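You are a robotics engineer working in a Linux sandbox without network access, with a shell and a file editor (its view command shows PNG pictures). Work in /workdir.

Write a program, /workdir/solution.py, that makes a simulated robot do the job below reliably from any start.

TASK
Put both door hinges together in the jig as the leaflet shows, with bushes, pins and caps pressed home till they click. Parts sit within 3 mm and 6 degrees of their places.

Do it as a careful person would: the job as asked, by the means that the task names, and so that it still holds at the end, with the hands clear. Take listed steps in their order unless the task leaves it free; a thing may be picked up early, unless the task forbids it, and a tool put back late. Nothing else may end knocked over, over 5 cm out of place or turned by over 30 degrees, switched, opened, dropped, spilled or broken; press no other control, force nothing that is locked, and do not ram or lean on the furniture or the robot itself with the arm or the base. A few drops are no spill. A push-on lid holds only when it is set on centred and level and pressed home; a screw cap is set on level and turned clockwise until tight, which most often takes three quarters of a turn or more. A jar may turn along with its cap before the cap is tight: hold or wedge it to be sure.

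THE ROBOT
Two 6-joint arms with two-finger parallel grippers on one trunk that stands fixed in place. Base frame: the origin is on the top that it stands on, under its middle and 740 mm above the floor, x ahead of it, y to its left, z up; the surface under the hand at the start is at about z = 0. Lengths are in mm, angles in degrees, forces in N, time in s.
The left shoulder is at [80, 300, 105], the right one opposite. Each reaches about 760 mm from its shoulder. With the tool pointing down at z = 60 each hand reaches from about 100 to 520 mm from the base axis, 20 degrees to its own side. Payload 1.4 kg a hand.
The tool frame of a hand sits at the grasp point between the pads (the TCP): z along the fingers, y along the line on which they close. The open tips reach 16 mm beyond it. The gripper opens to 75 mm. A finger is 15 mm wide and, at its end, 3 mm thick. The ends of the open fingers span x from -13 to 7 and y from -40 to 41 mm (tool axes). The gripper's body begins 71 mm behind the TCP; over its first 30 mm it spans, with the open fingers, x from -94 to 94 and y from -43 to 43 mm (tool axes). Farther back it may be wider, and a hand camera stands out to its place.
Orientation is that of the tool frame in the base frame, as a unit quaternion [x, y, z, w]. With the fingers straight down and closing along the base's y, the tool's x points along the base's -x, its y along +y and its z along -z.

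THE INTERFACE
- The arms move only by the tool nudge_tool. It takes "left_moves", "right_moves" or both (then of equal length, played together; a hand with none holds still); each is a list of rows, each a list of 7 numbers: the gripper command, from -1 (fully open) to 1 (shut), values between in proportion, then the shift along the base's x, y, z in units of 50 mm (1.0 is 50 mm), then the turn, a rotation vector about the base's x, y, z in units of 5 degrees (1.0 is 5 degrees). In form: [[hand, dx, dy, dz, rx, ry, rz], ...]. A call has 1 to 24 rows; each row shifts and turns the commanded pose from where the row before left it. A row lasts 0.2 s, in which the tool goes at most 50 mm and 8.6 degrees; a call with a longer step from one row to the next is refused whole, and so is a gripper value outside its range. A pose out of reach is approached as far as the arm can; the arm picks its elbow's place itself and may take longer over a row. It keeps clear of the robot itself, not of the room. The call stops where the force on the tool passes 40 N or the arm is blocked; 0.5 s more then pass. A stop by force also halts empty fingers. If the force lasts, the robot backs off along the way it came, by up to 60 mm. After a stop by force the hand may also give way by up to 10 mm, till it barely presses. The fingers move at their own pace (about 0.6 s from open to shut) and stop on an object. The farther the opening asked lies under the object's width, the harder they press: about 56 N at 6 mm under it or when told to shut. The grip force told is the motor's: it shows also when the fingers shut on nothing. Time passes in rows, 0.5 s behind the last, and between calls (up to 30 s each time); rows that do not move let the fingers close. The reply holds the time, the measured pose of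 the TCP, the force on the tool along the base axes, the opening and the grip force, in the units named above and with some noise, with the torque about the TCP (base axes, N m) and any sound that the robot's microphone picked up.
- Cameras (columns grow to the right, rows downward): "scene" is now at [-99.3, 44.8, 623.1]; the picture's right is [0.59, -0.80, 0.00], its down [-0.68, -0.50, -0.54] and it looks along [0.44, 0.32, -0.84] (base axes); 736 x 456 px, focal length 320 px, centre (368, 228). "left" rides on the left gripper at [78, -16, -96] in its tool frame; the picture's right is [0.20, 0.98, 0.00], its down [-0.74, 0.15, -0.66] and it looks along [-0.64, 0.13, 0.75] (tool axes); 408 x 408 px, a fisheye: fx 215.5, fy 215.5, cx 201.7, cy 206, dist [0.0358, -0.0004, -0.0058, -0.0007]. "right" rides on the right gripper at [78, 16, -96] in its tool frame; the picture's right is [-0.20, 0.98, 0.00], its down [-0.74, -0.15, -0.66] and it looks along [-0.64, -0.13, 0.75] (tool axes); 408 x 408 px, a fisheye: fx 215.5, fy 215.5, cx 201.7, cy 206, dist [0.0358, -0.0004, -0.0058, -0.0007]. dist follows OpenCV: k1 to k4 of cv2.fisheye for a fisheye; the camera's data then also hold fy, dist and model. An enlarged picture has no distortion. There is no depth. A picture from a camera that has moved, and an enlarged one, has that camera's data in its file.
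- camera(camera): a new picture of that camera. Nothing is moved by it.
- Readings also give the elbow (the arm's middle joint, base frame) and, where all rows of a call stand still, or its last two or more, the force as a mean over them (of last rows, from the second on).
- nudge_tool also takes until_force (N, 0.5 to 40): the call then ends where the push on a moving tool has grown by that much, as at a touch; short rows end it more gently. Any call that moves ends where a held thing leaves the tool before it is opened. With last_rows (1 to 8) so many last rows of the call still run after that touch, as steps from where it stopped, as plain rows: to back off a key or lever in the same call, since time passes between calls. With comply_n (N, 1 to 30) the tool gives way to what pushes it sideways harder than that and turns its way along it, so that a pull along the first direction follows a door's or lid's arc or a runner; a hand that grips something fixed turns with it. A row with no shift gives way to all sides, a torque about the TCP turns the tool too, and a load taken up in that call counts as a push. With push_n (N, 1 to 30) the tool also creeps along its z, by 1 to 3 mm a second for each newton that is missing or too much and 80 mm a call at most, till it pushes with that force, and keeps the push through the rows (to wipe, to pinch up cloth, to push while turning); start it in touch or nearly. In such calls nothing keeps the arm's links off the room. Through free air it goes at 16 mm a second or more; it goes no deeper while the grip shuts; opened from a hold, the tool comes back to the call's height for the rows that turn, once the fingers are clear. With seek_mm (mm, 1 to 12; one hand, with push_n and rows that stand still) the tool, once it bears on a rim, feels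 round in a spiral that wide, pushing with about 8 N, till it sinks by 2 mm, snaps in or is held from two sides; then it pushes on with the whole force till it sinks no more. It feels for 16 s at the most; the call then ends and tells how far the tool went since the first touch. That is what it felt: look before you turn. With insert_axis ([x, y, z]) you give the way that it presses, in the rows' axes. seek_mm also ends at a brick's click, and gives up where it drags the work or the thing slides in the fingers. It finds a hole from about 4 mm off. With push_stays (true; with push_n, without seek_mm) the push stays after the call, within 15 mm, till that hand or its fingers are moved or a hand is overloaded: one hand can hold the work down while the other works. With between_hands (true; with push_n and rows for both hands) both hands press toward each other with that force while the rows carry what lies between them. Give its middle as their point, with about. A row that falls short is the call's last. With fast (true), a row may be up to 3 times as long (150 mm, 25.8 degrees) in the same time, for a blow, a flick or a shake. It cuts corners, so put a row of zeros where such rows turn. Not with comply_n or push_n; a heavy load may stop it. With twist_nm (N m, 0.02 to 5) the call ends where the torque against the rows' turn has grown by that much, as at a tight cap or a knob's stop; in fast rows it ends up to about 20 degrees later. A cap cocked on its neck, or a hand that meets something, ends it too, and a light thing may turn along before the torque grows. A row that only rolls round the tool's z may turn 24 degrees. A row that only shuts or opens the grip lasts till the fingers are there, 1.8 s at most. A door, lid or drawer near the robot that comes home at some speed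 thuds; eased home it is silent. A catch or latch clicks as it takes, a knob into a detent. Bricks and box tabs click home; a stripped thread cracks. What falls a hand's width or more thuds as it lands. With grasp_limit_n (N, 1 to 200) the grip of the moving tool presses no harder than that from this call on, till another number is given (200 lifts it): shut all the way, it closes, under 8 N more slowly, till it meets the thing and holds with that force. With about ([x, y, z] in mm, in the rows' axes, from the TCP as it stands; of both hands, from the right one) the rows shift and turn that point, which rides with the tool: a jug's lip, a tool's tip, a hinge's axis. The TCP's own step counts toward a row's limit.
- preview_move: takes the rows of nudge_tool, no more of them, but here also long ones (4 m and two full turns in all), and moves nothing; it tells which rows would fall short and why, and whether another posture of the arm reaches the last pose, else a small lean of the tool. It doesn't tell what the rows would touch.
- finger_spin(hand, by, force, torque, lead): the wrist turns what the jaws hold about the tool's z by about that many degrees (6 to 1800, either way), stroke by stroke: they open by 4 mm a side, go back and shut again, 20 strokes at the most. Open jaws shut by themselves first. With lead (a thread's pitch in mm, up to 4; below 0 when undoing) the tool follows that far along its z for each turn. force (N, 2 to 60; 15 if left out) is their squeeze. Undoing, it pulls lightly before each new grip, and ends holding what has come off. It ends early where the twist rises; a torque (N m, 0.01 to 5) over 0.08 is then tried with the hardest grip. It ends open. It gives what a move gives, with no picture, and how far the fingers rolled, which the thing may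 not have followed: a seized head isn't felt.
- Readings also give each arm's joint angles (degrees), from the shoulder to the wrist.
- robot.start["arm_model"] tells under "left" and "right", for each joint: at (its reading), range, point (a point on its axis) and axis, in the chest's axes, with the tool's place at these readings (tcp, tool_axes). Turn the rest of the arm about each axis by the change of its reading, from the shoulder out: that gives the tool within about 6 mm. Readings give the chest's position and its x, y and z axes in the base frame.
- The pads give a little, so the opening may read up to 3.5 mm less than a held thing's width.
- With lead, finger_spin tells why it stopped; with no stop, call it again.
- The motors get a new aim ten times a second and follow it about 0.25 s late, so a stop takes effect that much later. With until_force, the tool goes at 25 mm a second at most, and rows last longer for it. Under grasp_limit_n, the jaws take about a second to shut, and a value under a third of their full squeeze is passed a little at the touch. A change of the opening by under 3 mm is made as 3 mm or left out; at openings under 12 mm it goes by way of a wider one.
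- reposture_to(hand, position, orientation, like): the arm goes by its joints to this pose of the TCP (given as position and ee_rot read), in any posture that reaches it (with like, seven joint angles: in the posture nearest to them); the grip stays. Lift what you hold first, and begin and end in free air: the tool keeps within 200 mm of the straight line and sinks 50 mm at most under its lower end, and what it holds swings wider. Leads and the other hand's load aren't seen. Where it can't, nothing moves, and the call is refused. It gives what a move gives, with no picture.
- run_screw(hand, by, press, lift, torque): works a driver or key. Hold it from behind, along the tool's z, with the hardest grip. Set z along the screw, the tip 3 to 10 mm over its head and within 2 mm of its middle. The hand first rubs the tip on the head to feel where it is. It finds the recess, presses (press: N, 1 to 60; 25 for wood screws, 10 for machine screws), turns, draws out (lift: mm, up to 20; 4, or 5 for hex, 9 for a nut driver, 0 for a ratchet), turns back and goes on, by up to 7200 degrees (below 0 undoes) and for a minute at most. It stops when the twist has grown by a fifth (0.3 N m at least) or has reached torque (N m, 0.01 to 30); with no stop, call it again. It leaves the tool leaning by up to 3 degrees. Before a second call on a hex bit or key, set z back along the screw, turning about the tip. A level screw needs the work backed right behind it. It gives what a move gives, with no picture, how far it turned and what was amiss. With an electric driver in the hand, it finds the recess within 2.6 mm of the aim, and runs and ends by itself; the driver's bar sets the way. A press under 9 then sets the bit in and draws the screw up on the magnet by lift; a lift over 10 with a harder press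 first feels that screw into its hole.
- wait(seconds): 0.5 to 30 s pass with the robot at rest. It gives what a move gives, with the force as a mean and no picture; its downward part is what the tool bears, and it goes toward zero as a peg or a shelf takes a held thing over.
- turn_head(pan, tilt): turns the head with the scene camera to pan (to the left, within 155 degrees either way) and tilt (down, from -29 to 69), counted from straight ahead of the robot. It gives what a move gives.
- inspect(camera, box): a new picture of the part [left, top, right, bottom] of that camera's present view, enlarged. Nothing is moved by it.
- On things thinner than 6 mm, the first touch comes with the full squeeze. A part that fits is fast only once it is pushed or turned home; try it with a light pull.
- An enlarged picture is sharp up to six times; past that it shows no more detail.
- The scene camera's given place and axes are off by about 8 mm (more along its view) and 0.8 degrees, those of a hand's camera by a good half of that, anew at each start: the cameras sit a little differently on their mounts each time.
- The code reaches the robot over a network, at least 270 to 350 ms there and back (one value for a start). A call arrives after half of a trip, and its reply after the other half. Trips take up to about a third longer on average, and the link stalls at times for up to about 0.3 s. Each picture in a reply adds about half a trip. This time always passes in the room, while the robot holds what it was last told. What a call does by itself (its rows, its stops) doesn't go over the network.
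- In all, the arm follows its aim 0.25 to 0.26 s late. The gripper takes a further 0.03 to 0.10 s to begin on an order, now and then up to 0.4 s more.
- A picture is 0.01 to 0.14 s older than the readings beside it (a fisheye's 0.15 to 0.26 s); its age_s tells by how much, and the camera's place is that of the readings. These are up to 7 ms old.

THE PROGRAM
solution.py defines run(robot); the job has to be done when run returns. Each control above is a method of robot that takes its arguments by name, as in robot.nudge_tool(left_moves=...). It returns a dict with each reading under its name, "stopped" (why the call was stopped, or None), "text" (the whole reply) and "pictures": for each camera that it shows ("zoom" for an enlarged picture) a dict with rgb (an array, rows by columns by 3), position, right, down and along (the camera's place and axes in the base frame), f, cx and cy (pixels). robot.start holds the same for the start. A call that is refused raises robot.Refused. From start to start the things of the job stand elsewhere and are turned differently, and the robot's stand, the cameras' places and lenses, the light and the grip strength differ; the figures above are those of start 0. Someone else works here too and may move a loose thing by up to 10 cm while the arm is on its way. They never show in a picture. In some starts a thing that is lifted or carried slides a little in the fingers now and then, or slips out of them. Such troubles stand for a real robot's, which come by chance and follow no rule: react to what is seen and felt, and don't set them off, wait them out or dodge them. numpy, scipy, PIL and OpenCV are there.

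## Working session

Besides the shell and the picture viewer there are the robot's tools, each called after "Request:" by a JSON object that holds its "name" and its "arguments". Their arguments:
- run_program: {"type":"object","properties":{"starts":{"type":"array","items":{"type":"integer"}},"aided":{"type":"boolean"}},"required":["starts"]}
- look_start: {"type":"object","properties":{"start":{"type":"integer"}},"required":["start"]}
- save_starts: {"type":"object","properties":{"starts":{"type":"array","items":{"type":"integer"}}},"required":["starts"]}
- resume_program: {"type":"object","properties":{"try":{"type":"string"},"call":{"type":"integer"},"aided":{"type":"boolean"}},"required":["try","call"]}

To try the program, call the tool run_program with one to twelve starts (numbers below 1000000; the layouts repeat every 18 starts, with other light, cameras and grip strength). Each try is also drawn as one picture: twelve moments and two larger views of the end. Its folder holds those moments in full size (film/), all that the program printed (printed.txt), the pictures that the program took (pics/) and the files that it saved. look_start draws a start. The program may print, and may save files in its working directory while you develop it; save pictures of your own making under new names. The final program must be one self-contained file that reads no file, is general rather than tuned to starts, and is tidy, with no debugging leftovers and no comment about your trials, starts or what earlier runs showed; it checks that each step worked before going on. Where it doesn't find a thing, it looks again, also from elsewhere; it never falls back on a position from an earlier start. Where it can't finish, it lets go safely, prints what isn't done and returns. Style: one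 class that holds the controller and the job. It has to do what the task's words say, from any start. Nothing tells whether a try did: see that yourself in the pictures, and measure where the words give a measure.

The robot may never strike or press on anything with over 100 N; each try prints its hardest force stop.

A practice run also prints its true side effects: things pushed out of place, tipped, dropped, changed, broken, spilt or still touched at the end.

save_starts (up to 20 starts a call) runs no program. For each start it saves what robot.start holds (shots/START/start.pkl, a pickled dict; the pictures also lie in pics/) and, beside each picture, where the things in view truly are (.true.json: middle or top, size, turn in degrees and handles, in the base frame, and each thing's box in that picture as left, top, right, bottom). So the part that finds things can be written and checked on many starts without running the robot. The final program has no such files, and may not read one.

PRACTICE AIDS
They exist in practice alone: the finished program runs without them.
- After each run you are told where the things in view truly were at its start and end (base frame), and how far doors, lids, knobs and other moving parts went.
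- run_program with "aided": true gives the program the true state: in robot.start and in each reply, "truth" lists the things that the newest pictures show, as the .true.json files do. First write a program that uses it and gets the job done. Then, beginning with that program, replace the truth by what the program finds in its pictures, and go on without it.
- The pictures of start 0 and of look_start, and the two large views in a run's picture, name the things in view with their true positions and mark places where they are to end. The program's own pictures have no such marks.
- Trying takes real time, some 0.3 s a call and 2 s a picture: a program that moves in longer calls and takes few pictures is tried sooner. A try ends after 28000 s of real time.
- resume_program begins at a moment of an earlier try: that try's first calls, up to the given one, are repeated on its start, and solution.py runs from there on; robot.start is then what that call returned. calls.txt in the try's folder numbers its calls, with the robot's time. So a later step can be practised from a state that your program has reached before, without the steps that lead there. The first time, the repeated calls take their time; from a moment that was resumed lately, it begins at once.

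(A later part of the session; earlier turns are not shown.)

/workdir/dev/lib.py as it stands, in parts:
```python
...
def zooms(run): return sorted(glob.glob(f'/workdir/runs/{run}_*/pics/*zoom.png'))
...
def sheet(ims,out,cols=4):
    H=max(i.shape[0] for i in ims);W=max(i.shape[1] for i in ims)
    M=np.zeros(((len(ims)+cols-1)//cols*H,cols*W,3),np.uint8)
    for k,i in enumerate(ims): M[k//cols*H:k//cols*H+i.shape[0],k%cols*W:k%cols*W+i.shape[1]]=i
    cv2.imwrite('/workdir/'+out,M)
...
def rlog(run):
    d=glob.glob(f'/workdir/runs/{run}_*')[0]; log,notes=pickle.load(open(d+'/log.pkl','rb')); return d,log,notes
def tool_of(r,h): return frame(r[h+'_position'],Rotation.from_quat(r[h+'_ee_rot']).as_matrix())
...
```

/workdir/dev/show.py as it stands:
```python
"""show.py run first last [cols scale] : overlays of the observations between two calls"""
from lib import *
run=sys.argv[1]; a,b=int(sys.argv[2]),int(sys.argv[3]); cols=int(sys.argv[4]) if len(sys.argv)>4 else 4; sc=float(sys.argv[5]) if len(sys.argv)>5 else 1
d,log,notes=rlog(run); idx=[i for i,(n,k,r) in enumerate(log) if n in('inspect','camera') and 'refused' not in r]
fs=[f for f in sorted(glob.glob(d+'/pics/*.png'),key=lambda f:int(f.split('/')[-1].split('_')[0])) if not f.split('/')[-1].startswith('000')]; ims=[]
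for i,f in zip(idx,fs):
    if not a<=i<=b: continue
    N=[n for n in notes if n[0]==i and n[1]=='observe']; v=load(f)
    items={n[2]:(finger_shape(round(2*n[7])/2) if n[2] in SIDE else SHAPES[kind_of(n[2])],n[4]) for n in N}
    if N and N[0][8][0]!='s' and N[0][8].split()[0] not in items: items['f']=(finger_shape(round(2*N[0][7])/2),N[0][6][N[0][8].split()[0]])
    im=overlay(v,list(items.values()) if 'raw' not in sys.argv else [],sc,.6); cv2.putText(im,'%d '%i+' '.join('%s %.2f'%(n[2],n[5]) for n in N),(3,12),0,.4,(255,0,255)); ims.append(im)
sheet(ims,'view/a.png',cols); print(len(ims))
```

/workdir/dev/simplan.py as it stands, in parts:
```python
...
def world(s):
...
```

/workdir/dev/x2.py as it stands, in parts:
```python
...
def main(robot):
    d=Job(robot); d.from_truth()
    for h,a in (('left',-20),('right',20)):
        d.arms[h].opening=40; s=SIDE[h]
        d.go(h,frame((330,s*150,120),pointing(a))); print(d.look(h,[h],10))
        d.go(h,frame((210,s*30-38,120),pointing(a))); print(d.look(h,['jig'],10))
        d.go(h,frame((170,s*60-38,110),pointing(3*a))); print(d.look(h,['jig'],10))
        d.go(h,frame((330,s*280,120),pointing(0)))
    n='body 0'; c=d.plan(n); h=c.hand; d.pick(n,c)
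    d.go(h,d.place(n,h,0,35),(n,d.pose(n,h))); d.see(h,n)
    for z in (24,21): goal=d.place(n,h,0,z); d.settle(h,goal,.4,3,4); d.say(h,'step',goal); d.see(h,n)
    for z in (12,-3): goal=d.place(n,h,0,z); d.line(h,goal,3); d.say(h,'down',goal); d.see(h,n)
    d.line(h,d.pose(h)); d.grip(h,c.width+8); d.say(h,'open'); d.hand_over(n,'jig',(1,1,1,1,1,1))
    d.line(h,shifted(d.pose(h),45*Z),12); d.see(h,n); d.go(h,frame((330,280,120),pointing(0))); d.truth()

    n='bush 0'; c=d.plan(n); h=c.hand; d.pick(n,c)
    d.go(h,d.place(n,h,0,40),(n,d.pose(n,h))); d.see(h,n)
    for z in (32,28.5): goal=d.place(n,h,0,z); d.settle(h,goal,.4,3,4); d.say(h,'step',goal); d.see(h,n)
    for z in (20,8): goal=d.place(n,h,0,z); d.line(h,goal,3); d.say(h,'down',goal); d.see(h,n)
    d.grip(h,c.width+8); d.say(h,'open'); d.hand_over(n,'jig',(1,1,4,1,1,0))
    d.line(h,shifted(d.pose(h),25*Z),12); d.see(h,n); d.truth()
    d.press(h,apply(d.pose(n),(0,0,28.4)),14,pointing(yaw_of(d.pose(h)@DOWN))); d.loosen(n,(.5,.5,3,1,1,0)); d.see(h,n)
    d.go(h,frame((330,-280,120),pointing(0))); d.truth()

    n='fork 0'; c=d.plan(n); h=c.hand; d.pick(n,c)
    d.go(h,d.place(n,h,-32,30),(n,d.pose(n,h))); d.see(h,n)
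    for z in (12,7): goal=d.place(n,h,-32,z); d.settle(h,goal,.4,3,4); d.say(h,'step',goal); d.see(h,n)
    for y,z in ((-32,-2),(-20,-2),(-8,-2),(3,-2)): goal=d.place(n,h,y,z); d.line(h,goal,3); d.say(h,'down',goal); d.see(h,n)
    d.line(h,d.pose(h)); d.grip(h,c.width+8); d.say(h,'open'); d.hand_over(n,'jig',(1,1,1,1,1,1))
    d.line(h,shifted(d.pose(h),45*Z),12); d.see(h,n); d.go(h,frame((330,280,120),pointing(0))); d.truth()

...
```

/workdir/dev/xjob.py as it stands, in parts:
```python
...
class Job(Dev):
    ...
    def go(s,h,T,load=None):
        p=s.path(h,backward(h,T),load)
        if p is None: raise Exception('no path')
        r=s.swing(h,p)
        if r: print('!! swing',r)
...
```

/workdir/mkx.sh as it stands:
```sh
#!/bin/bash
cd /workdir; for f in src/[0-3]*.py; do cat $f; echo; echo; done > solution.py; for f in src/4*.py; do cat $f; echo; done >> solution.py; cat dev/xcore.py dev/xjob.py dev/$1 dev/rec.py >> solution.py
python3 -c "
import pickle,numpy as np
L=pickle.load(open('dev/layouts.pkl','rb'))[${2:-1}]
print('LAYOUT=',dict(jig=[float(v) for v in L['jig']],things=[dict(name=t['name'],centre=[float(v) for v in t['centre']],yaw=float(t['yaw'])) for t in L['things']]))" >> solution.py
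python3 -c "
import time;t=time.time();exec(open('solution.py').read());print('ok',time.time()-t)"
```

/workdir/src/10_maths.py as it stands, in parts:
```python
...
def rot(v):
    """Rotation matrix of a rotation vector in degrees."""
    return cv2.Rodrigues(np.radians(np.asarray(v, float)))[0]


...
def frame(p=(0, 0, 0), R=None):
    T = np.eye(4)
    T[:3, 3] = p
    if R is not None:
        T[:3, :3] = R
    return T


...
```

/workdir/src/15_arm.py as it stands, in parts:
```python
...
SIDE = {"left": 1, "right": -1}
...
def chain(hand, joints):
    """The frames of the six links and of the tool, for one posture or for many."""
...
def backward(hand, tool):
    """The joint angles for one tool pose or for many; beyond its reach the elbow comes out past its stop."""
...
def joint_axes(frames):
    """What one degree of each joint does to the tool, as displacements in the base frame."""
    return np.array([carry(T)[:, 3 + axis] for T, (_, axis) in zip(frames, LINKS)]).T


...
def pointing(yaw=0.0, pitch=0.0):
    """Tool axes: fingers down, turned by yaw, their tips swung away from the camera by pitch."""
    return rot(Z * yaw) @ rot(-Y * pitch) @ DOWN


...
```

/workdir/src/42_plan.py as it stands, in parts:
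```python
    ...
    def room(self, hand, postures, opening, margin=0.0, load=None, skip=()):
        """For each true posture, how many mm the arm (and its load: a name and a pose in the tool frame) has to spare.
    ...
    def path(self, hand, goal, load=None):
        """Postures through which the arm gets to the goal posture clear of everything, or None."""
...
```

Request:
{"name": "run_program", "arguments": {"starts": [1], "aided": true}}

```text
start 1: the program ran to its end; ended at 18 s after 9 calls; force stops 0; side effects: none; picture: runs/015_start1/film.png
truly, at the start (base frame, mm): body leaf middle [286.0, 191.0, 22.0], turned -93.0 degrees; forked door leaf middle [26.0, 162.0, 33.0], turned -68.0 degrees; stop roller middle [210.0, -361.0, 28.0], turned 120.0 degrees; body leaf middle [289.0, 295.0, 22.0], turned -125.0 degrees; forked door leaf middle [152.0, 156.0, 33.0], turned -55.0 degrees; stop roller middle [279.0, -320.0, 28.0], turned 120.0 degrees; hinge bush middle [235.0, -404.0, 36.0], turned 120.0 degrees; hinge pin middle [260.0, -447.0, 32.0], turned 120.0 degrees; roller cap middle [185.0, -317.0, 29.0], turned 120.0 degrees; hinge bush middle [304.0, -364.0, 36.0], turned 120.0 degrees; hinge pin middle [329.0, -407.0, 32.0], turned 120.0 degrees; roller cap middle [254.0, -277.0, 29.0], turned 120.0 degrees; hinge parts board middle [257.0, -362.0, 15.0], turned -60.0 degrees; leaflet middle [510.0, -56.0, 133.0], turned -95.0 degrees; work gloves middle [549.0, -512.0, 13.0], turned -98.0 degrees
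truly, at the end (base frame, mm): body leaf middle [286.0, 191.0, 22.0], turned -93.0 degrees; forked door leaf middle [26.0, 162.0, 33.0], turned -68.0 degrees; stop roller middle [210.0, -361.0, 28.0], turned 120.0 degrees; body leaf middle [289.0, 295.0, 22.0], turned -125.0 degrees; forked door leaf middle [152.0, 156.0, 33.0], turned -55.0 degrees; stop roller middle [279.0, -320.0, 28.0], turned 120.0 degrees; hinge bush middle [235.0, -404.0, 36.0], turned 120.0 degrees; hinge pin middle [260.0, -447.0, 32.0], turned 120.0 degrees; roller cap middle [185.0, -317.0, 29.0], turned 120.0 degrees; hinge bush middle [304.0, -364.0, 36.0], turned 120.0 degrees; hinge pin middle [329.0, -407.0, 32.0], turned 120.0 degrees; roller cap middle [254.0, -277.0, 29.0], turned 120.0 degrees; leaflet middle [510.0, -56.0, 133.0], turned -95.0 degrees; hinge parts board middle [257.0, -362.0, 15.0], turned -60.0 degrees; work gloves middle [549.0, -512.0, 13.0], turned -98.0 degrees
   #2 see left      found 0.82 n 184 surprise  5.5 [ 1.8  -1.98 -0.55 -0.22  0.48 -0.6 ]
[True]
   #4 see jig       found 0.81 n 1030 surprise  3.9 [ 1.92  1.85  2.57 -2.03  0.65  3.54]
[True]
   #6 see jig       found 0.76 n 928 surprise  2.2 [ 1.09 -1.9   0.65 -0.41 -0.18 -0.09]
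[True]
   #9 see right     found 0.80 n 178 surprise 15.5 [-5.   -3.63 -6.59  0.74  0.32  0.86]
[True]
Traceback (most recent call last):
  File "solution.py", line 1066, in run
    try: main(r)
         ~~~~^^^
  File "solution.py", line 985, in main
    d.go(h,frame((210,s*30-38,120),pointing(a))); print(d.look(h,['jig'],10))
    ~~~~^^^^^^^^^^^^^^^^^^^^^^^^^^^^^^^^^^^^^^^^
  File "solution.py", line 932, in go
    if p is None: raise Exception('no path')
                  ^^^^^^^^^^^^^^^^^^^^^^^^^^
Exception: no path

real 9 s, cpu 5 s, 10 calls
```

```bash
cd /workdir/dev; cat > t.py <<'EOF'
from simplan import *
d=world(1); h='right'
d.arms['left'].joints=backward('left',frame((330,280,120),pointing(0)))
a=backward(h,frame((330,-150,120),pointing(20))); b=backward(h,frame((210,-68,120),pointing(20)))
print(a,b,d.room(h,a+(b-a)*np.linspace(0,1,11)[:,None],40,10))
d.arms[h].joints=a; d.arms[h].opening=40
print(d.path(h,b))
EOF
python3 t.py; python3 -c "
from lib import *
d,log,notes=rlog('015')
for n,k,r in log[-4:]: print(n,{a:b for a,b in r.items() if a in('text',)})
"
```

```text
[27.93 17.68 -4.78 77.1   0.    7.93] [52.24  8.78  6.25 74.97  0.   32.24] [-41.63 -37.17 -28.21 -21.56  -9.08   3.63  16.54  29.61  42.8   44.9   45.75]
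[array([52.24,  8.78,  6.25, 74.97,  0.  , 32.24])]
inspect {'text': '0.60 times; it has an f, cx and cy of its own'}
nudge_tool {'text': "clock: 14.8\nleft_position: [325.8, 278.1, 121.3]\nleft_ee_rot: [-0.025, 1.0, -0.012, -0.015]\nleft_ft_force: [0.2, 0.9, 1.3]\nleft_moment: [0.04, 0.02, 0.04]\nleft_gripper_width: 40.0\nleft_grip_force: 0.1\nleft_joint angles: [2.8, 9.8, 0.0, 95.1, 76.7, 88.5, 5.8]\nleft_elbow: [125.0, 297.1, 364.8]\nright_position: [396.7, -294.9, 126.3]\nright_ee_rot: [0.001, 1.0, 0.005, -0.009]\nright_ft_force: [0.8, 1.2, 0.5]\nright_moment: [-0.02, 0.02, -0.02]\nright_gripper_width: 75.0\nright_grip_force: 0.0\nright_joint angles: [0.5, 25.6, 0.0, 73.1, 82.4, 89.4, 0.6]\nright_elbow: [194.1, -298.8, 343.0]\nleft joints allow a turn about the tool's z of: [130.0, -120.0]\nchest position: [-0.0, 0.1, 104.8]\nchest axes: [[1.0, 0.0, 0.0], [0.0, 1.0, 0.0], [0.0, 0.0, 1.0]]\nhead pan, tilt: [-9.1, 67.3]"}
nudge_tool {'text': "clock: 17.0\nleft_position: [325.7, 278.0, 121.2]\nleft_ee_rot: [-0.025, 1.0, -0.012, -0.015]\nleft_ft_force: [0.8, -0.2, 1.0]\nleft_moment: [0.03, 0.06, 0.03]\nleft_gripper_width: 40.0\nleft_grip_force: 0.0\nleft_joint angles: [2.8, 9.8, 0.0, 95.1, 76.7, 88.5, 5.8]\nleft_elbow: [125.0, 297.1, 364.8]\nright_position: [329.1, -149.2, 117.3]\nright_ee_rot: [-0.173, 0.985, 0.0, -0.003]\nright_ft_force: [3.4, 0.0, 0.7]\nright_moment: [0.05, 0.01, 0.02]\nright_gripper_width: 40.0\nright_grip_force: 0.0\nright_joint angles: [28.0, 17.9, 0.0, 85.7, 76.7, 89.8, 8.1]\nright_elbow: [149.2, -252.9, 356.0]\nright joints allow a turn about the tool's z of: [110.0, -130.0]\nchest position: [-0.0, 0.1, 104.8]\nchest axes: [[1.0, 0.0, 0.0], [0.0, 1.0, 0.0], [0.0, 0.0, 1.0]]\nhead pan, tilt: [-9.1, 67.3]"}
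inspect {'text': '2.06 times; it has an f, cx and cy of its own'}
```

```bash
cd /workdir; python3 - <<'EOF'
s=open('dev/x2.py').read()
s=s.replace("frame((330,s*150,120),pointing(a))","frame((280,s*200,120),pointing(a))").replace("330,s*280","290,s*290").replace("(330,280,120)","(290,290,120)").replace("(330,-280,120)","(290,-290,120)")
open('dev/x2.py','w').write(s)
s=open('dev/xjob.py').read()
s=s.replace("        p=s.path(h,backward(h,T),load)\n","        p=s.path(h,backward(h,T),load); r=s.room(h,backward(h,T)[None],s.arms[h].opening,0,load)[0]\n        if r<0: print('!! goal room',r)\n")
open('dev/xjob.py','w').write(s)
EOF
./mkx.sh x2.py 1
```

```text
ok 0.9119620323181152
```

Request:
{"name": "run_program", "arguments": {"starts": [1], "aided": true}}

```text
start 1: the program ran to its end; ended at 104 s after 69 calls; force stops 0; side effects: none; picture: runs/016_start1/film.png
truly, at the start (base frame, mm): body leaf middle [286.0, 191.0, 22.0], turned -93.0 degrees; forked door leaf middle [26.0, 162.0, 33.0], turned -68.0 degrees; stop roller middle [210.0, -361.0, 28.0], turned 120.0 degrees; body leaf middle [289.0, 295.0, 22.0], turned -125.0 degrees; forked door leaf middle [152.0, 156.0, 33.0], turned -55.0 degrees; stop roller middle [279.0, -320.0, 28.0], turned 120.0 degrees; hinge bush middle [235.0, -404.0, 36.0], turned 120.0 degrees; hinge pin middle [260.0, -447.0, 32.0], turned 120.0 degrees; roller cap middle [185.0, -317.0, 29.0], turned 120.0 degrees; hinge bush middle [304.0, -364.0, 36.0], turned 120.0 degrees; hinge pin middle [329.0, -407.0, 32.0], turned 120.0 degrees; roller cap middle [254.0, -277.0, 29.0], turned 120.0 degrees; hinge parts board middle [257.0, -362.0, 15.0], turned -60.0 degrees; leaflet middle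 [510.0, -56.0, 133.0], turned -95.0 degrees; work gloves middle [549.0, -512.0, 13.0], turned -98.0 degrees
truly, at the end (base frame, mm): body leaf middle [209.0, 10.0, 40.0], turned -90.0 degrees; forked door leaf middle [26.0, 162.0, 33.0], turned -68.0 degrees; body leaf middle [289.0, 295.0, 22.0], turned -125.0 degrees; forked door leaf middle [152.0, 156.0, 33.0], turned -55.0 degrees; stop roller middle [279.0, -320.0, 28.0], turned 120.0 degrees; hinge bush middle [190.0, 10.0, 37.0], turned -144.0 degrees; roller cap middle [185.0, -317.0, 29.0], turned 120.0 degrees; roller cap middle [254.0, -277.0, 29.0], turned 120.0 degrees; leaflet middle [510.0, -56.0, 133.0], turned -95.0 degrees; hinge parts board middle [257.0, -362.0, 15.0], turned -60.0 degrees
ig       found 0.73 n 234 surprise  1.1 [ 0.51 -0.24  0.02 -0.12 -0.11 -0.04]
   #61 see body 0    found 0.69 n 194 surprise  2.0 [-0.38  0.29 -0.5   0.04  0.03  0.17]
   #61 see bush 0    found 0.70 n  98 surprise  3.2 [ 0.41 -0.17  0.21 -0.13 -0.03  0.07]
  bush 0 off seat [-0.55  0.39 28.38  0.04  0.24  0.15] in jig [-61.22  15.55  47.49]
#62 down t=96 [191.1   8.6  76. ] err [-0.01  0.79 -0.65  0.09  0.07 -0.01] F [2.0, -0.6, 0.9] w 20.5 53.2 {}
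   #63 see jig       found 0.70 n 215 surprise  3.8 [-0.87 -0.27 -0.15 -0.14  0.06 -0.08]
   #63 see body 0    found 0.67 n 164 surprise  3.5 [-0.08 -0.06 -0.12  0.1  -0.04  0.22]
   #63 see bush 0    found 0.62 n  72 surprise  2.1 [ 0.07 -0.14  0.02 -0.1   0.07 -0.24]
  bush 0 off seat [-0.07  0.15 19.4  -0.02  0.01 -0.26] in jig [-60.74  15.3   38.5 ]
#64 down t=98 [191.6   8.2  65.8] err [ 0.55  0.24  1.21  0.03  0.04 -0.17] F [0.8, 0.6, 2.6] w 20.5 53.0 {}
   #65 see jig       found 0.68 n 177 surprise  3.6 [-0.19  0.08  0.06 -0.08 -0.07 -0.2 ]
   #65 see body 0    found 0.69 n 108 surprise  0.8 [-0.12  0.06 -0.27  0.   -0.1  -0.  ]
   #65 see bush 0    found 0.67 n  61 surprise  3.7 [ 0.74 -0.29  0.63 -0.01  0.1   0.04]
  bush 0 off seat [ 0.01  0.35  9.35 -0.02  0.08 -0.04] in jig [-60.67  15.48  28.43]
#66 open t=100 [191.8   8.1  65.6] err  F [0.0, 0.4, 1.1] w 30.6 0.1 {}
   #68 see jig       found 0.72 n 188 surprise  5.6 [ 0.54 -0.36  0.66 -0.29 -0.17 -0.08]
   #68 see body 0    found 0.68 n 116 surprise  4.1 [ 0.11  0.32  0.09  0.02 -0.04 -0.04]
   #68 see bush 0    found 0.70 n  79 surprise  4.7 [ 0.99 -0.73 -7.04 -0.16 -0.48  0.13]
  bush 0 off seat [ 0.92 -0.05  1.91 -0.08 -0.35  0.09] in jig [-59.77  15.15  20.93]
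   TRUTH body leaf [209.0, 10.0, 40.0] -90.0 [58.0, 65.0, 44.0] in jig [-59.21  30.98  38.8 ] {'tilt': 0, 'foot_top_z': [18.0, 62.0]}
   TRUTH hinge bush [190.0, 10.0, 37.0] -144.0 [22.0, 22.0, 28.0] in jig [-58.8   11.98  35.81] {'tilt': 0, 'foot_top_z': [23.0, 51.0]}
Traceback (most recent call last):
  File "solution.py", line 1067, in run
    try: main(r)
         ~~~~^^^
  File "solution.py", line 1002, in main
    d.press(h,apply(d.pose(n),(0,0,28.4)),14,pointing(yaw_of(d.pose(h)@DOWN))); d.loosen(n,(.5,.5,3,1,1,0)); d.see(h,n)
                                                             ~~~~~~~~~^~~~~
ValueError: matmul: Input operand 1 has a mismatch in its core dimension 0, with gufunc signature (n?,k),(k,m?)->(n?,m?) (size 3 is different from 4)

real 51 s, cpu 12 s, 70 calls
```

```bash
cd /workdir; cat runs/016_start1/printed.txt | cut -c1-200; cd dev; python3 show.py 016 18 68 5
```

```text
   #2 see left      found 0.81 n 184 surprise  5.4 [ 1.83 -1.99 -0.59 -0.19  0.54 -0.55]
[True]
   #4 see jig       found 0.81 n 1029 surprise  3.7 [ 2.48  1.63  2.76 -2.03  0.47  3.65]
[True]
   #6 see jig       found 0.77 n 932 surprise  1.3 [ 0.55 -0.6   0.38 -0.32 -0.12  0.12]
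[True]
!! goal room -2.642449278051693
   #9 see right     found 0.82 n 178 surprise 13.8 [-4.95 -3.61 -6.74  0.71  0.19  0.8 ]
[True]
   #11 see jig       found 0.76 n 1048 surprise  4.4 [ 4.54 -7.7   1.76 -0.53  1.15  2.12]
[True]
   #13 see jig       found 0.71 n 962 surprise  5.2 [-2.98 -2.35  0.85 -0.15  0.36  0.26]
[True]
!! goal room -8.875529961329875
===== body 0 left 5.804496525829386 14.6
   #16 see body 0    found 0.72 n 271 surprise 24.3 [ 1.5   4.67 -3.81 -1.36 -0.17 -0.51]
[True]
#17 near t=32 [294.3 187.9  46.8] err [-0.94 -0.35  0.29  0.07  0.35  0.2 ] F [-2.2, 0.7, -0.1] w 29.0 0.0 {}
   #18 see body 0    found 0.74 n 210 surprise 10.6 [ 0.08 -0.19 -0.92 -0.51  0.29  0.35]
   #18 see left      found 0.87 n 176 surprise  1.7 [ 0.76  0.01 -0.58 -0.08 -0.03  0.  ]
[True, True]
#20 at t=35 [296.1 187.1  34.9] err [-0.4  -0.02  2.44  0.    0.23 -0.01] F [-0.3, 0.3, 4.6] w 29.0 0.1 {}
#21 shut t=37 [296.  187.9  34.4] err [-0.51  0.76  1.99  0.23  0.16  0.07] F [-0.1, -0.1, 4.6] w 15.7 53.1 {}
  in hand [ 0.84  0.65 -2.04  0.17 -0.22 -0.07]
#22 lift t=38 [291.5 189.   59.3] err  F [-1.5, 0.1, -5.0] w 15.7 53.2 {}
   #23 see body 0    found 0.77 n 175 surprise  3.1 [-1.47  0.53 -1.71  0.08  0.07 -0.37]
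   #23 see left      found 0.83 n 110 surprise 15.6 [ 2.03 -0.34 -1.63  0.02  0.13 -0.34]
[True, True] [-0.75  1.59 -3.81  0.32 -0.12 -0.58]
   #25 see jig       found 0.77 n 239 surprise 10.2 [ 0.96  2.8   1.86  0.26 -0.17 -0.2 ]
   #25 see body 0    found 0.74 n 176 surprise  1.9 [-0.03 -0.1  -0.04 -0.18 -0.1  -0.01]
  body 0 off seat [-3.53 -5.83 27.24 -1.16  1.16  0.21] in jig [-63.53   9.67  42.04]
#28 step t=48 [210.2  10.5  72.8] err [-0.23  1.47 -3.01  0.54  0.2   0.23] F [-0.2, -0.3, -2.6] w 15.7 53.0 {}
   #29 see jig       found 0.79 n 243 surprise  3.7 [ 0.15  0.05  0.67 -0.    0.05 -0.21]
   #29 see body 0    found 0.73 n 176 surprise  0.6 [-0.06 -0.06  0.02 -0.07 -0.    0.  ]
  body 0 off seat [-1.97 -0.67 20.61 -0.26  0.54  0.36] in jig [-61.97  14.83  35.41]
#32 step t=52 [209.    9.5  70.8] err [-1.62  0.45 -2.1   0.34  0.07 -0.03] F [-1.7, 1.6, -3.5] w 15.7 52.8 {}
   #33 see jig       found 0.78 n 228 surprise  0.6 [ 0.15  0.37 -0.03  0.01  0.03  0.04]
   #33 see body 0    found 0.72 n 170 surprise  4.5 [-0.01 -0.3   0.16 -0.24 -0.02  0.  ]
  body 0 off seat [-0.77 -2.06 18.98 -0.19  0.33 -0.06] in jig [-60.77  13.44  33.78]
#34 down t=54 [208.6  10.   69.6] err [-2.13  0.97  5.74  0.33  0.13 -0.06] F [0.7, -1.7, 8.8] w 15.7 53.4 {}
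   #35 see jig       found 0.78 n 225 surprise  4.4 [-0.33 -0.17 -0.84 -0.05  0.13 -0.02]
   #35 see body 0    found 0.72 n 168 surprise  2.6 [ 0.07 -0.25  0.13 -0.11 -0.14 -0.01]
  body 0 off seat [-0.76 -2.04 18.22 -0.14  0.16 -0.05] in jig [-60.76  13.46  33.02]
#36 down t=57 [210.    8.3  52.7] err [-0.72 -0.65  3.83  0.45  0.08 -0.15] F [1.3, -1.9, 5.7] w 15.7 52.9 {}
   #37 see jig       found 0.79 n 223 surprise  4.3 [ 0.9  -0.54  0.6   0.01 -0.13 -0.16]
   #37 see body 0    found 0.74 n 154 surprise  3.6 [ 0.06 -0.28  0.14 -0.17 -0.09  0.05]
  body 0 off seat [-0.53 -0.46  0.55 -0.12  0.58 -0.04] in jig [-60.53  15.04  15.35]
#39 open t=60 [210.3   8.9  52.6] err  F [-1.1, 0.9, -0.1] w 22.7 0.1 {}
   #41 see jig       found 0.73 n 257 surprise  1.5 [ 0.13 -0.32  0.16  0.02  0.03 -0.18]
   #41 see body 0    found 0.71 n 227 surprise  1.6 [-0.09  0.18 -0.39 -1.06 -0.53 -0.37]
  body 0 off seat [-0.51 -0.61  0.62 -1.17  0.05 -0.37] in jig [-60.51  14.89  15.42]
   TRUTH body leaf [209.0, 10.0, 40.0] -90.0 [58.0, 65.0, 44.0] in jig [-60.43  31.45  39.12] {'tilt': 0, 'foot_top_z': [18.0, 62.0]}
===== bush 0 right 5.272097820697181 22
   #45 see bush 0    found 0.74 n 114 surprise  1.0 [ 0.1  -0.01 -0.7  -0.    0.14  2.33]
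[True]
#46 near t=72 [ 232.4 -402.8   71.1] err [-1.    0.28 -0.96 -0.09  0.11 -0.08] F [-1.8, 0.5, 0.2] w 36.0 0.0 {}
   #47 see bush 0    found 0.73 n 116 surprise  5.2 [ 1.72 -0.18 -1.67  0.04 -0.11  0.52]
   #47 see right     found 0.81 n 172 surprise 10.3 [ 0.26 -0.06  0.24  0.31  0.12  0.21]
[True, True]
#48 at t=74 [ 233.6 -404.5   56.9] err [ 0.16 -0.51 -1.12  0.01  0.22  0.18] F [1.7, 0.1, 1.7] w 36.0 0.1 {}
#49 shut t=75 [ 233.6 -404.4   56.9] err [ 0.15 -0.45 -1.12  0.    0.22  0.13] F [0.8, 0.1, 1.0] w 20.6 53.2 {}
  in hand [ 0.11 -0.43  1.13 -0.04  0.22 -0.13]
#50 lift t=77 [ 232.1 -404.9   86.2] err  F [0.7, 1.2, -1.1] w 20.6 52.5 {}
   #51 see bush 0    found 0.77 n  99 surprise  3.5 [-1.29  1.2  -1.72 -0.95 -1.07 -0.41]
   #51 see right     found 0.70 n 138 surprise 14.1 [ 2.19  0.4  -1.61 -0.1   0.14  0.21]
[True, True] [-0.97  0.67 -0.16 -0.94 -0.78 -0.3 ]
   #53 see jig       found 0.71 n 264 surprise 10.1 [-1.82 -3.59 -0.48 -0.77  0.25 -0.39]
   #53 see body 0    found 0.69 n 223 surprise  5.5 [-0.4   0.39 -0.5   0.25 -0.21  0.26]
   #53 see bush 0    found 0.74 n  99 surprise 12.8 [ 0.67 -0.19  0.02 -0.23 -0.06  0.1 ]
  bush 0 off seat [ 3.34 -0.92 38.98  0.38 -0.14  0.  ] in jig [-57.24  14.23  58.05]
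#56 step t=89 [189.8   5.   87.7] err [-1.25 -2.37 -0.82 -0.18 -0.04 -0.1 ] F [-1.9, -2.5, -1.1] w 20.5 52.9 {}
   #57 see jig       found 0.73 n 234 surprise  2.3 [-0.48 -0.57  0.08 -0.21 -0.   -0.05]
   #57 see body 0    found 0.69 n 187 surprise  3.5 [-0.34  0.13 -0.13  0.19 -0.01  0.15]
   #57 see bush 0    found 0.72 n  99 surprise  5.6 [ 0.36 -0.23  0.1  -0.21  0.    0.36]
  bush 0 off seat [ 3.11 -0.78 30.96  0.05 -0.24  0.26] in jig [-57.52  14.36  50.09]
#60 step t=93 [191.3   7.8  84.9] err [ 0.3   0.15 -0.26  0.17 -0.01  0.11] F [-0.7, -0.9, -0.3] w 20.5 53.4 {}
   #61 see jig       found 0.73 n 234 surprise  1.1 [ 0.51 -0.24  0.02 -0.12 -0.11 -0.04]
   #61 see body 0    found 0.69 n 194 surprise  2.0 [-0.38  0.29 -0.5   0.04  0.03  0.17]
   #61 see bush 0    found 0.70 n  98 surprise  3.2 [ 0.41 -0.17  0.21 -0.13 -0.03  0.07]
  bush 0 off seat [-0.55  0.39 28.38  0.04  0.24  0.15] in jig [-61.22  15.55  47.49]
#62 down t=96 [191.1   8.6  76. ] err [-0.01  0.79 -0.65  0.09  0.07 -0.01] F [2.0, -0.6, 0.9] w 20.5 53.2 {}
   #63 see jig       found 0.70 n 215 surprise  3.8 [-0.87 -0.27 -0.15 -0.14  0.06 -0.08]
   #63 see body 0    found 0.67 n 164 surprise  3.5 [-0.08 -0.06 -0.12  0.1  -0.04  0.22]
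   #63 see bush 0    found 0.62 n  72 surprise  2.1 [ 0.07 -0.14  0.02 -0.1   0.07 -0.24]
  bush 0 off seat [-0.07  0.15 19.4  -0.02  0.01 -0.26] in jig [-60.74  15.3   38.5 ]
#64 down t=98 [191.6   8.2  65.8] err [ 0.55  0.24  1.21  0.03  0.04 -0.17] F [0.8, 0.6, 2.6] w 20.5 53.0 {}
   #65 see jig       found 0.68 n 177 surprise  3.6 [-0.19  0.08  0.06 -0.08 -0.07 -0.2 ]
   #65 see body 0    found 0.69 n 108 surprise  0.8 [-0.12  0.06 -0.27  0.   -0.1  -0.  ]
   #65 see bush 0    found 0.67 n  61 surprise  3.7 [ 0.74 -0.29  0.63 -0.01  0.1   0.04]
  bush 0 off seat [ 0.01  0.35  9.35 -0.02  0.08 -0.04] in jig [-60.67  15.48  28.43]
#66 open t=100 [191.8   8.1  65.6] err  F [0.0, 0.4, 1.1] w 30.6 0.1 {}
   #68 see jig       found 0.72 n 188 surprise  5.6 [ 0.54 -0.36  0.66 -0.29 -0.17 -0.08]
   #68 see body 0    found 0.68 n 116 surprise  4.1 [ 0.11  0.32  0.09  0.02 -0.04 -0.04]
   #68 see bush 0    found 0.70 n  79 surprise  4.7 [ 0.99 -0.73 -7.04 -0.16 -0.48  0.13]
  bush 0 off seat [ 0.92 -0.05  1.91 -0.08 -0.35  0.09] in jig [-59.77  15.15  20.93]
   TRUTH body leaf [209.0, 10.0, 40.0] -90.0 [58.0, 65.0, 44.0] in jig [-59.21  30.98  38.8 ] {'tilt': 0, 'foot_top_z': [18.0, 62.0]}
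   TRUTH hinge bush [190.0, 10.0, 37.0] -144.0 [22.0, 22.0, 28.0] in jig [-58.8   11.98  35.81] {'tilt': 0, 'foot_top_z': [23.0, 51.0]}
Traceback (most recent call last):
  File "solution.py", line 1067, in run
    try: main(r)
         ~~~~^^^
  File "solution.py", line 1002, in main
    d.press(h,apply(d.pose(n),(0,0,28.4)),14,pointing(yaw_of(d.pose(h)@DOWN))); d.loosen(n,(.5,.5,3,1,1,0)); d.see(h,n)
                                                             ~~~~~~~~~^~~~~
ValueError: matmul: Input operand 1 has a mismatch in its core dimension 0, with gufunc signature (n?,k),(k,m?)->(n?,m?) (size 3 is different from 4)

real 51 s, cpu 12 s, 70 calls
18
```

View /workdir/view/a.png

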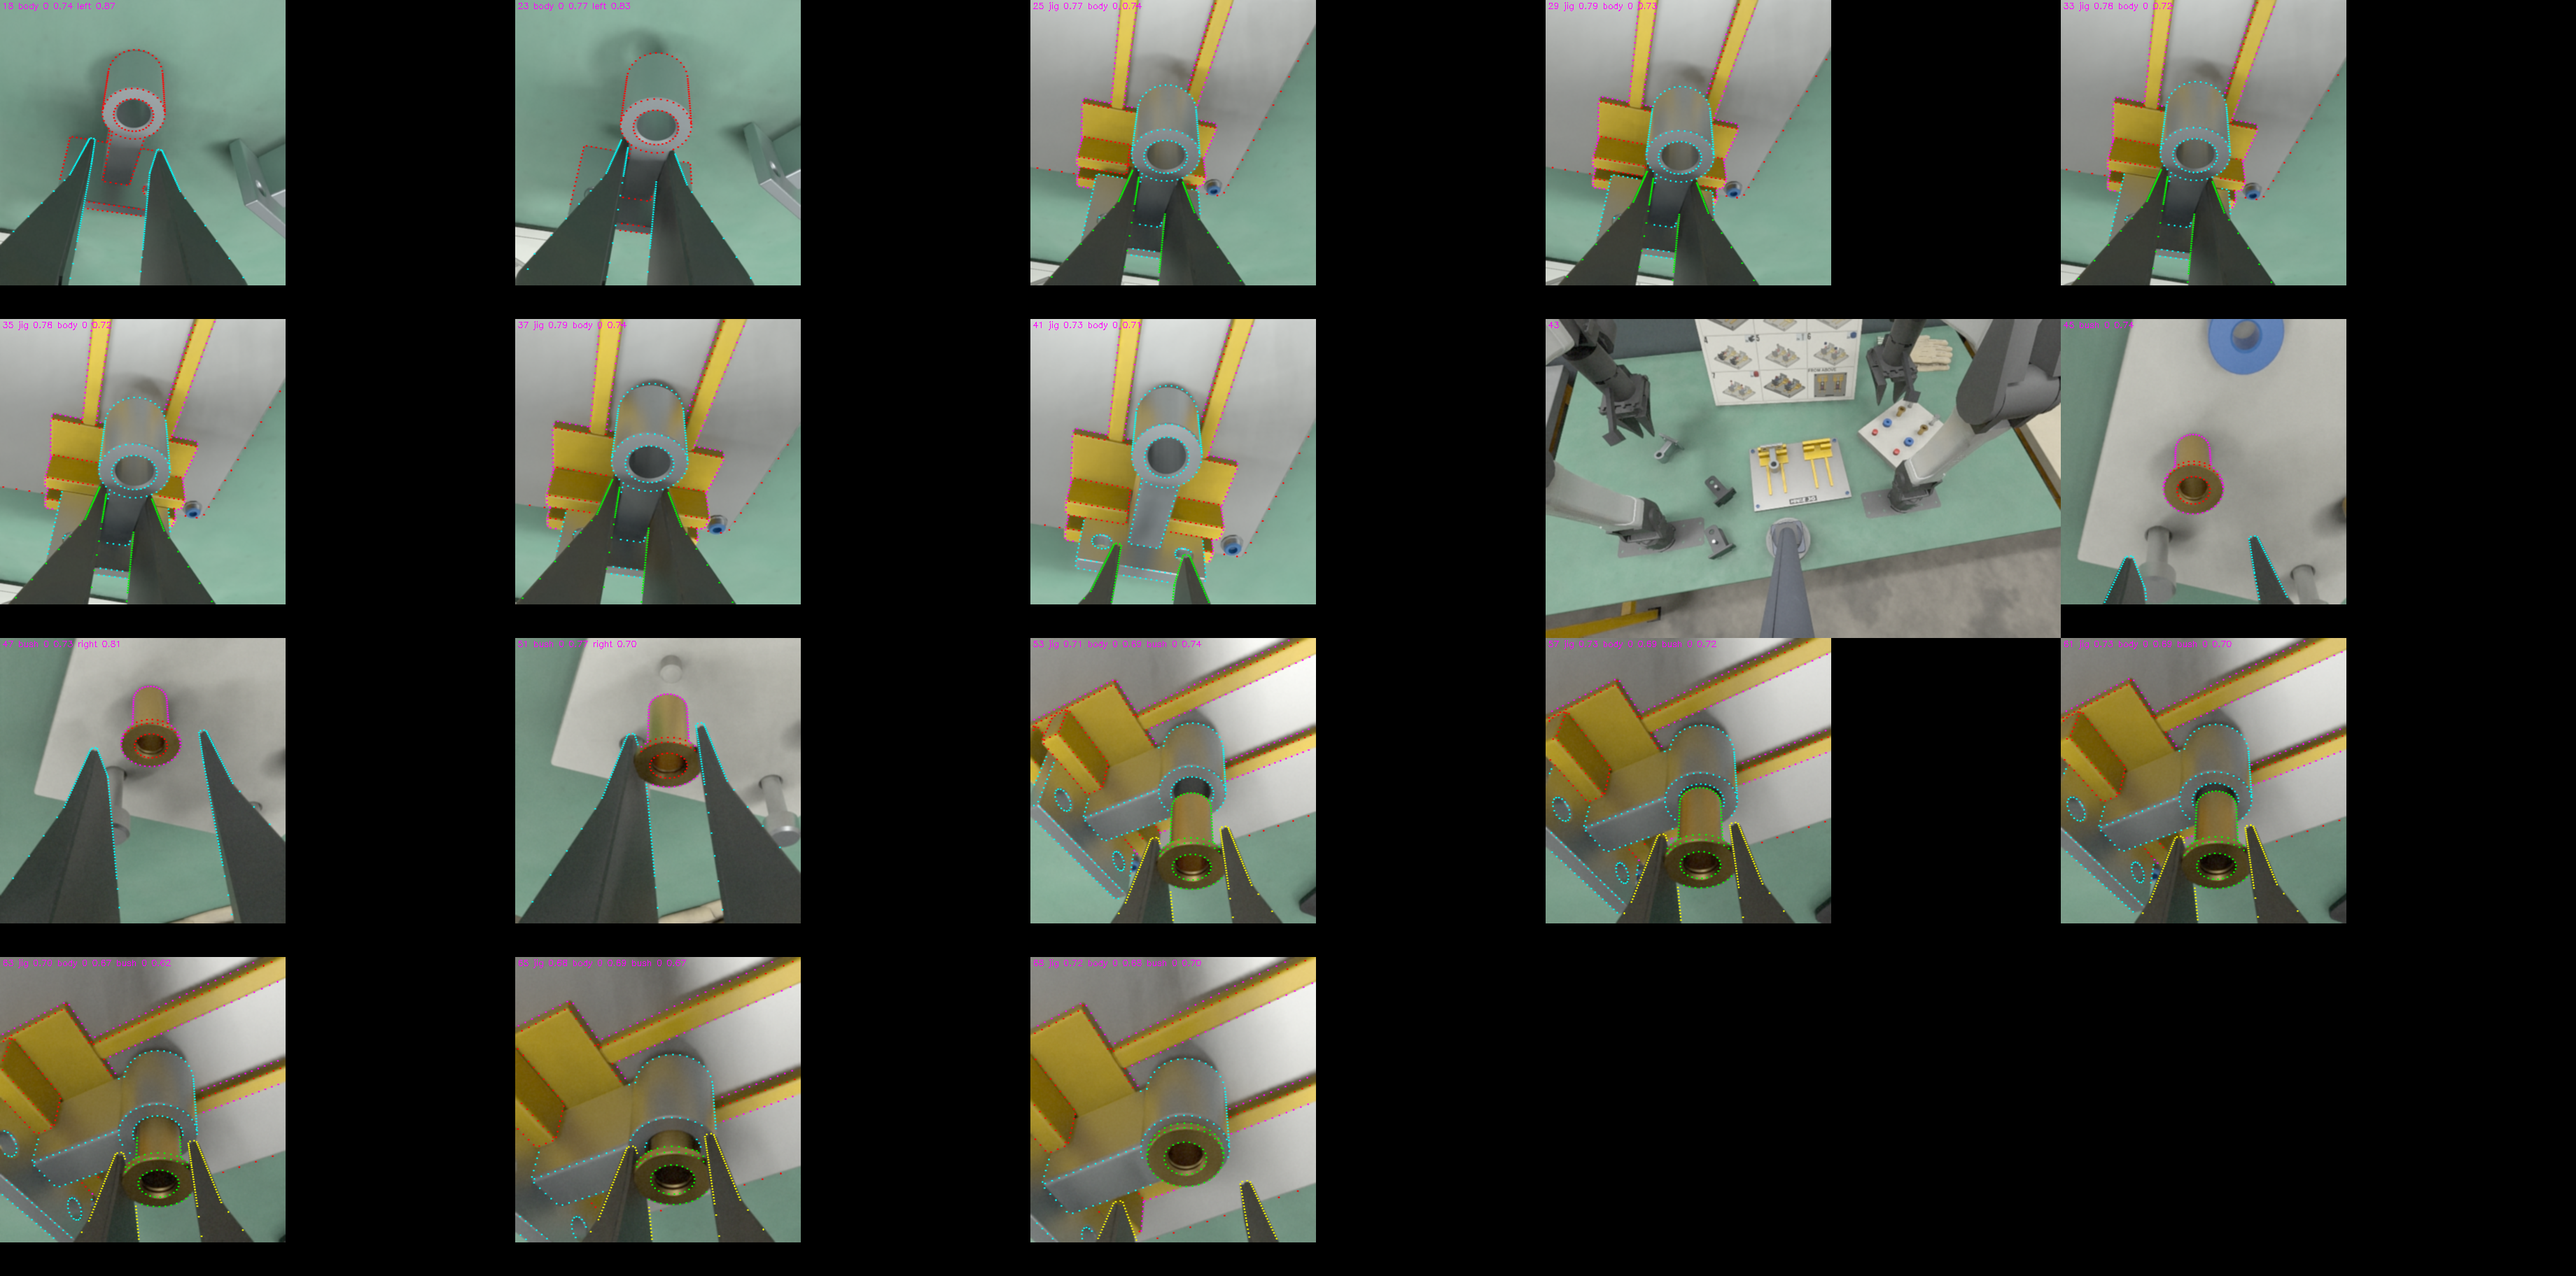

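```bash
cd /workdir/dev; cat > a_k.py <<'EOF'
from lib import *
rows=[]
for run in sys.argv[1:]:
  d,log,notes=rlog(run)
  for h in SIDE:
    aim=tool_of(log[0][2],h)
    for n,k,r in log[1:]:
        if n!='nudge_tool' or h+'_moves' not in k: continue
        for row in k[h+'_moves']: aim=frame(aim[:3,3]+50*np.array(row[1:4]),rot(5*np.array(row[4:]))@aim[:3,:3])
        if r['stopped'] or 'push_n' in k or 'until_force' in k: break
        T=tool_of(r,h); q=backward(h,T); e=backward(h,aim)-q
        A=joint_axes(chain(h,q))  # per degree, about base origin
        F=np.array(r[h+'_ft_force']); M=np.array(r[h+'_moment'])*1000+np.cross(T[:3,3],F)
        tau=(np.degrees(A[:3]).T@F+A[3:].T@M)/1000
        rows.append(np.r_[e,tau])
R=np.array(rows); print(len(R))
for j in range(6):
    a,b=np.polyfit(R[:,j],R[:,6+j],1); print(j,'Nm/deg %.3f  Nm/rad %.1f off %.2f resid %.2f'%(a,np.degrees(a),b,(R[:,6+j]-a*R[:,j]-b).std()),'range',R[:,j].min().round(2),R[:,j].max().round(2))
EOF
python3 a_k.py 016 014 013; python3 - <<'EOF'
from lib import *
fs=zooms('016'); print([f.split('/')[-1] for f in fs])
ims=[cv2.resize(cv2.imread(fs[i]),None,fx=2,fy=2,interpolation=cv2.INTER_CUBIC) for i in (7,14)]
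sheet(ims,'view/a.png',2)
EOF
```

```text
240
0 Nm/deg -0.003  Nm/rad -0.2 off 0.02 resid 0.23 range -19.17 20.06
1 Nm/deg -0.002  Nm/rad -0.1 off 0.06 resid 0.47 range -11.29 68.15
2 Nm/deg -0.003  Nm/rad -0.2 off 0.08 resid 0.89 range -16.19 41.67
3 Nm/deg -0.000  Nm/rad -0.0 off 0.02 resid 0.54 range -90.35 10.92
4 Nm/deg -0.007  Nm/rad -0.4 off -0.02 resid 0.14 range -9.77 10.32
5 Nm/deg -0.000  Nm/rad -0.0 off 0.00 resid 0.10 range -279.07 58.2
['002_zoom.png', '005_zoom.png', '007_zoom.png', '011_zoom.png', '013_zoom.png', '016_zoom.png', '020_zoom.png', '022_zoom.png', '028_zoom.png', '031_zoom.png', '035_zoom.png', '040_zoom.png', '043_zoom.png', '045_zoom.png', '050_zoom.png', '055_zoom.png', '058_zoom.png', '063_zoom.png', '066_zoom.png', '070_zoom.png', '075_zoom.png', '078_zoom.png', '080_zoom.png', '084_zoom.png']
```

View /workdir/view/a.png

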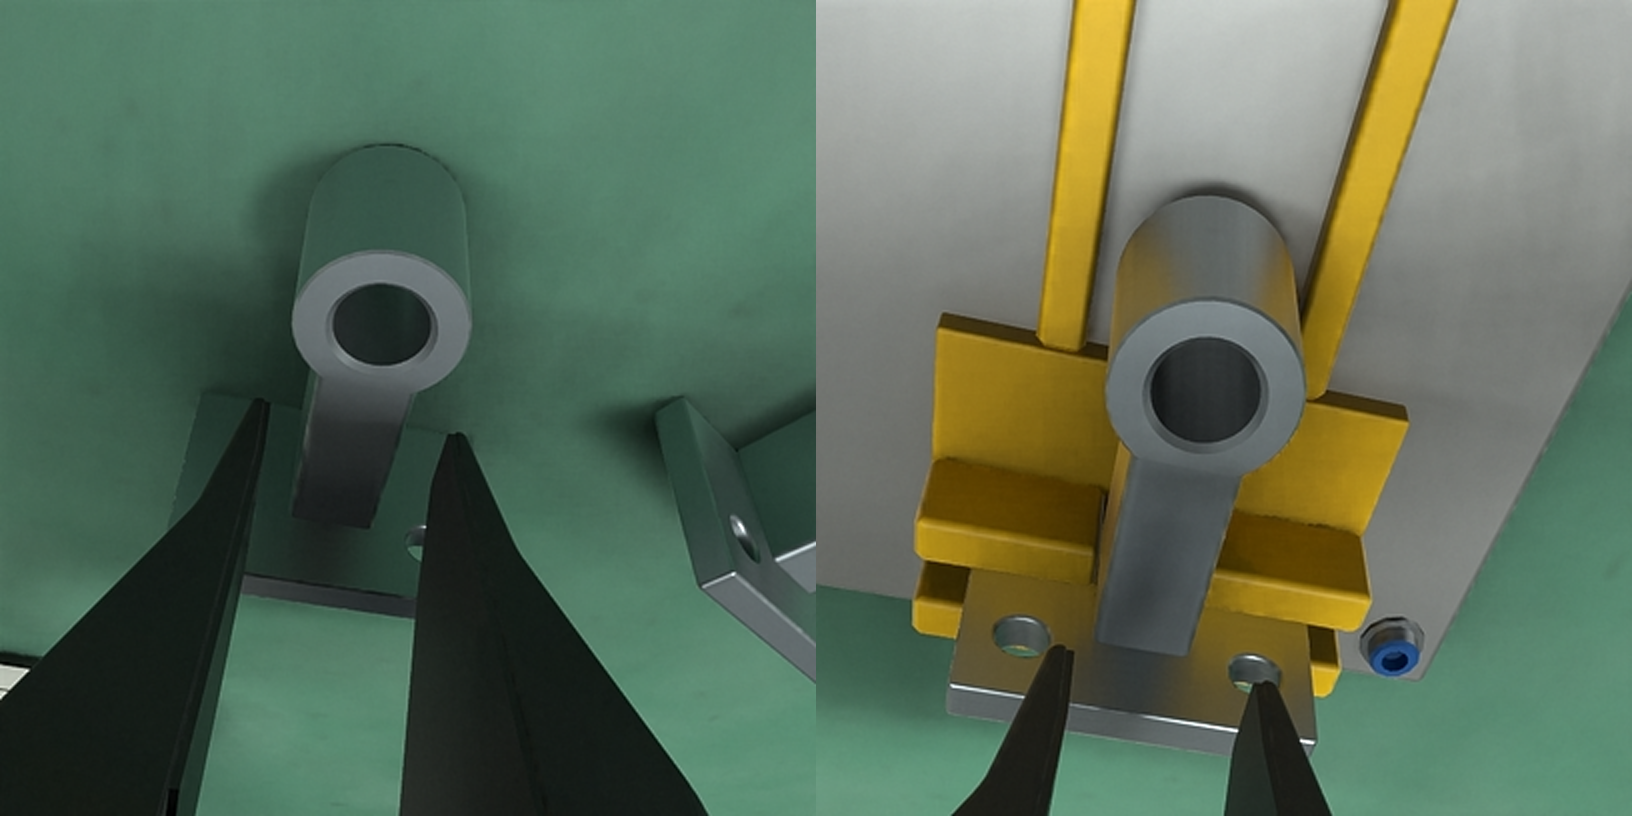

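```bash
cd /workdir/dev; sed -i 's/^R=np.array(rows); /R=np.array(rows); R=R[np.abs(R[:,:6]).max(1)<4]; /' a_k.py; python3 a_k.py 016 015 013
```

```text
157
0 Nm/deg -0.356  Nm/rad -20.4 off -0.01 resid 0.20 range -0.62 0.71
1 Nm/deg -0.164  Nm/rad -9.4 off 0.07 resid 0.50 range -1.43 1.24
2 Nm/deg -1.032  Nm/rad -59.1 off -0.02 resid 0.61 range -1.56 1.65
3 Nm/deg 0.179  Nm/rad 10.3 off 0.06 resid 0.49 range -2.07 0.78
4 Nm/deg -0.056  Nm/rad -3.2 off -0.01 resid 0.14 range -0.75 0.79
5 Nm/deg -0.081  Nm/rad -4.7 off 0.00 resid 0.08 range -0.81 0.87
```

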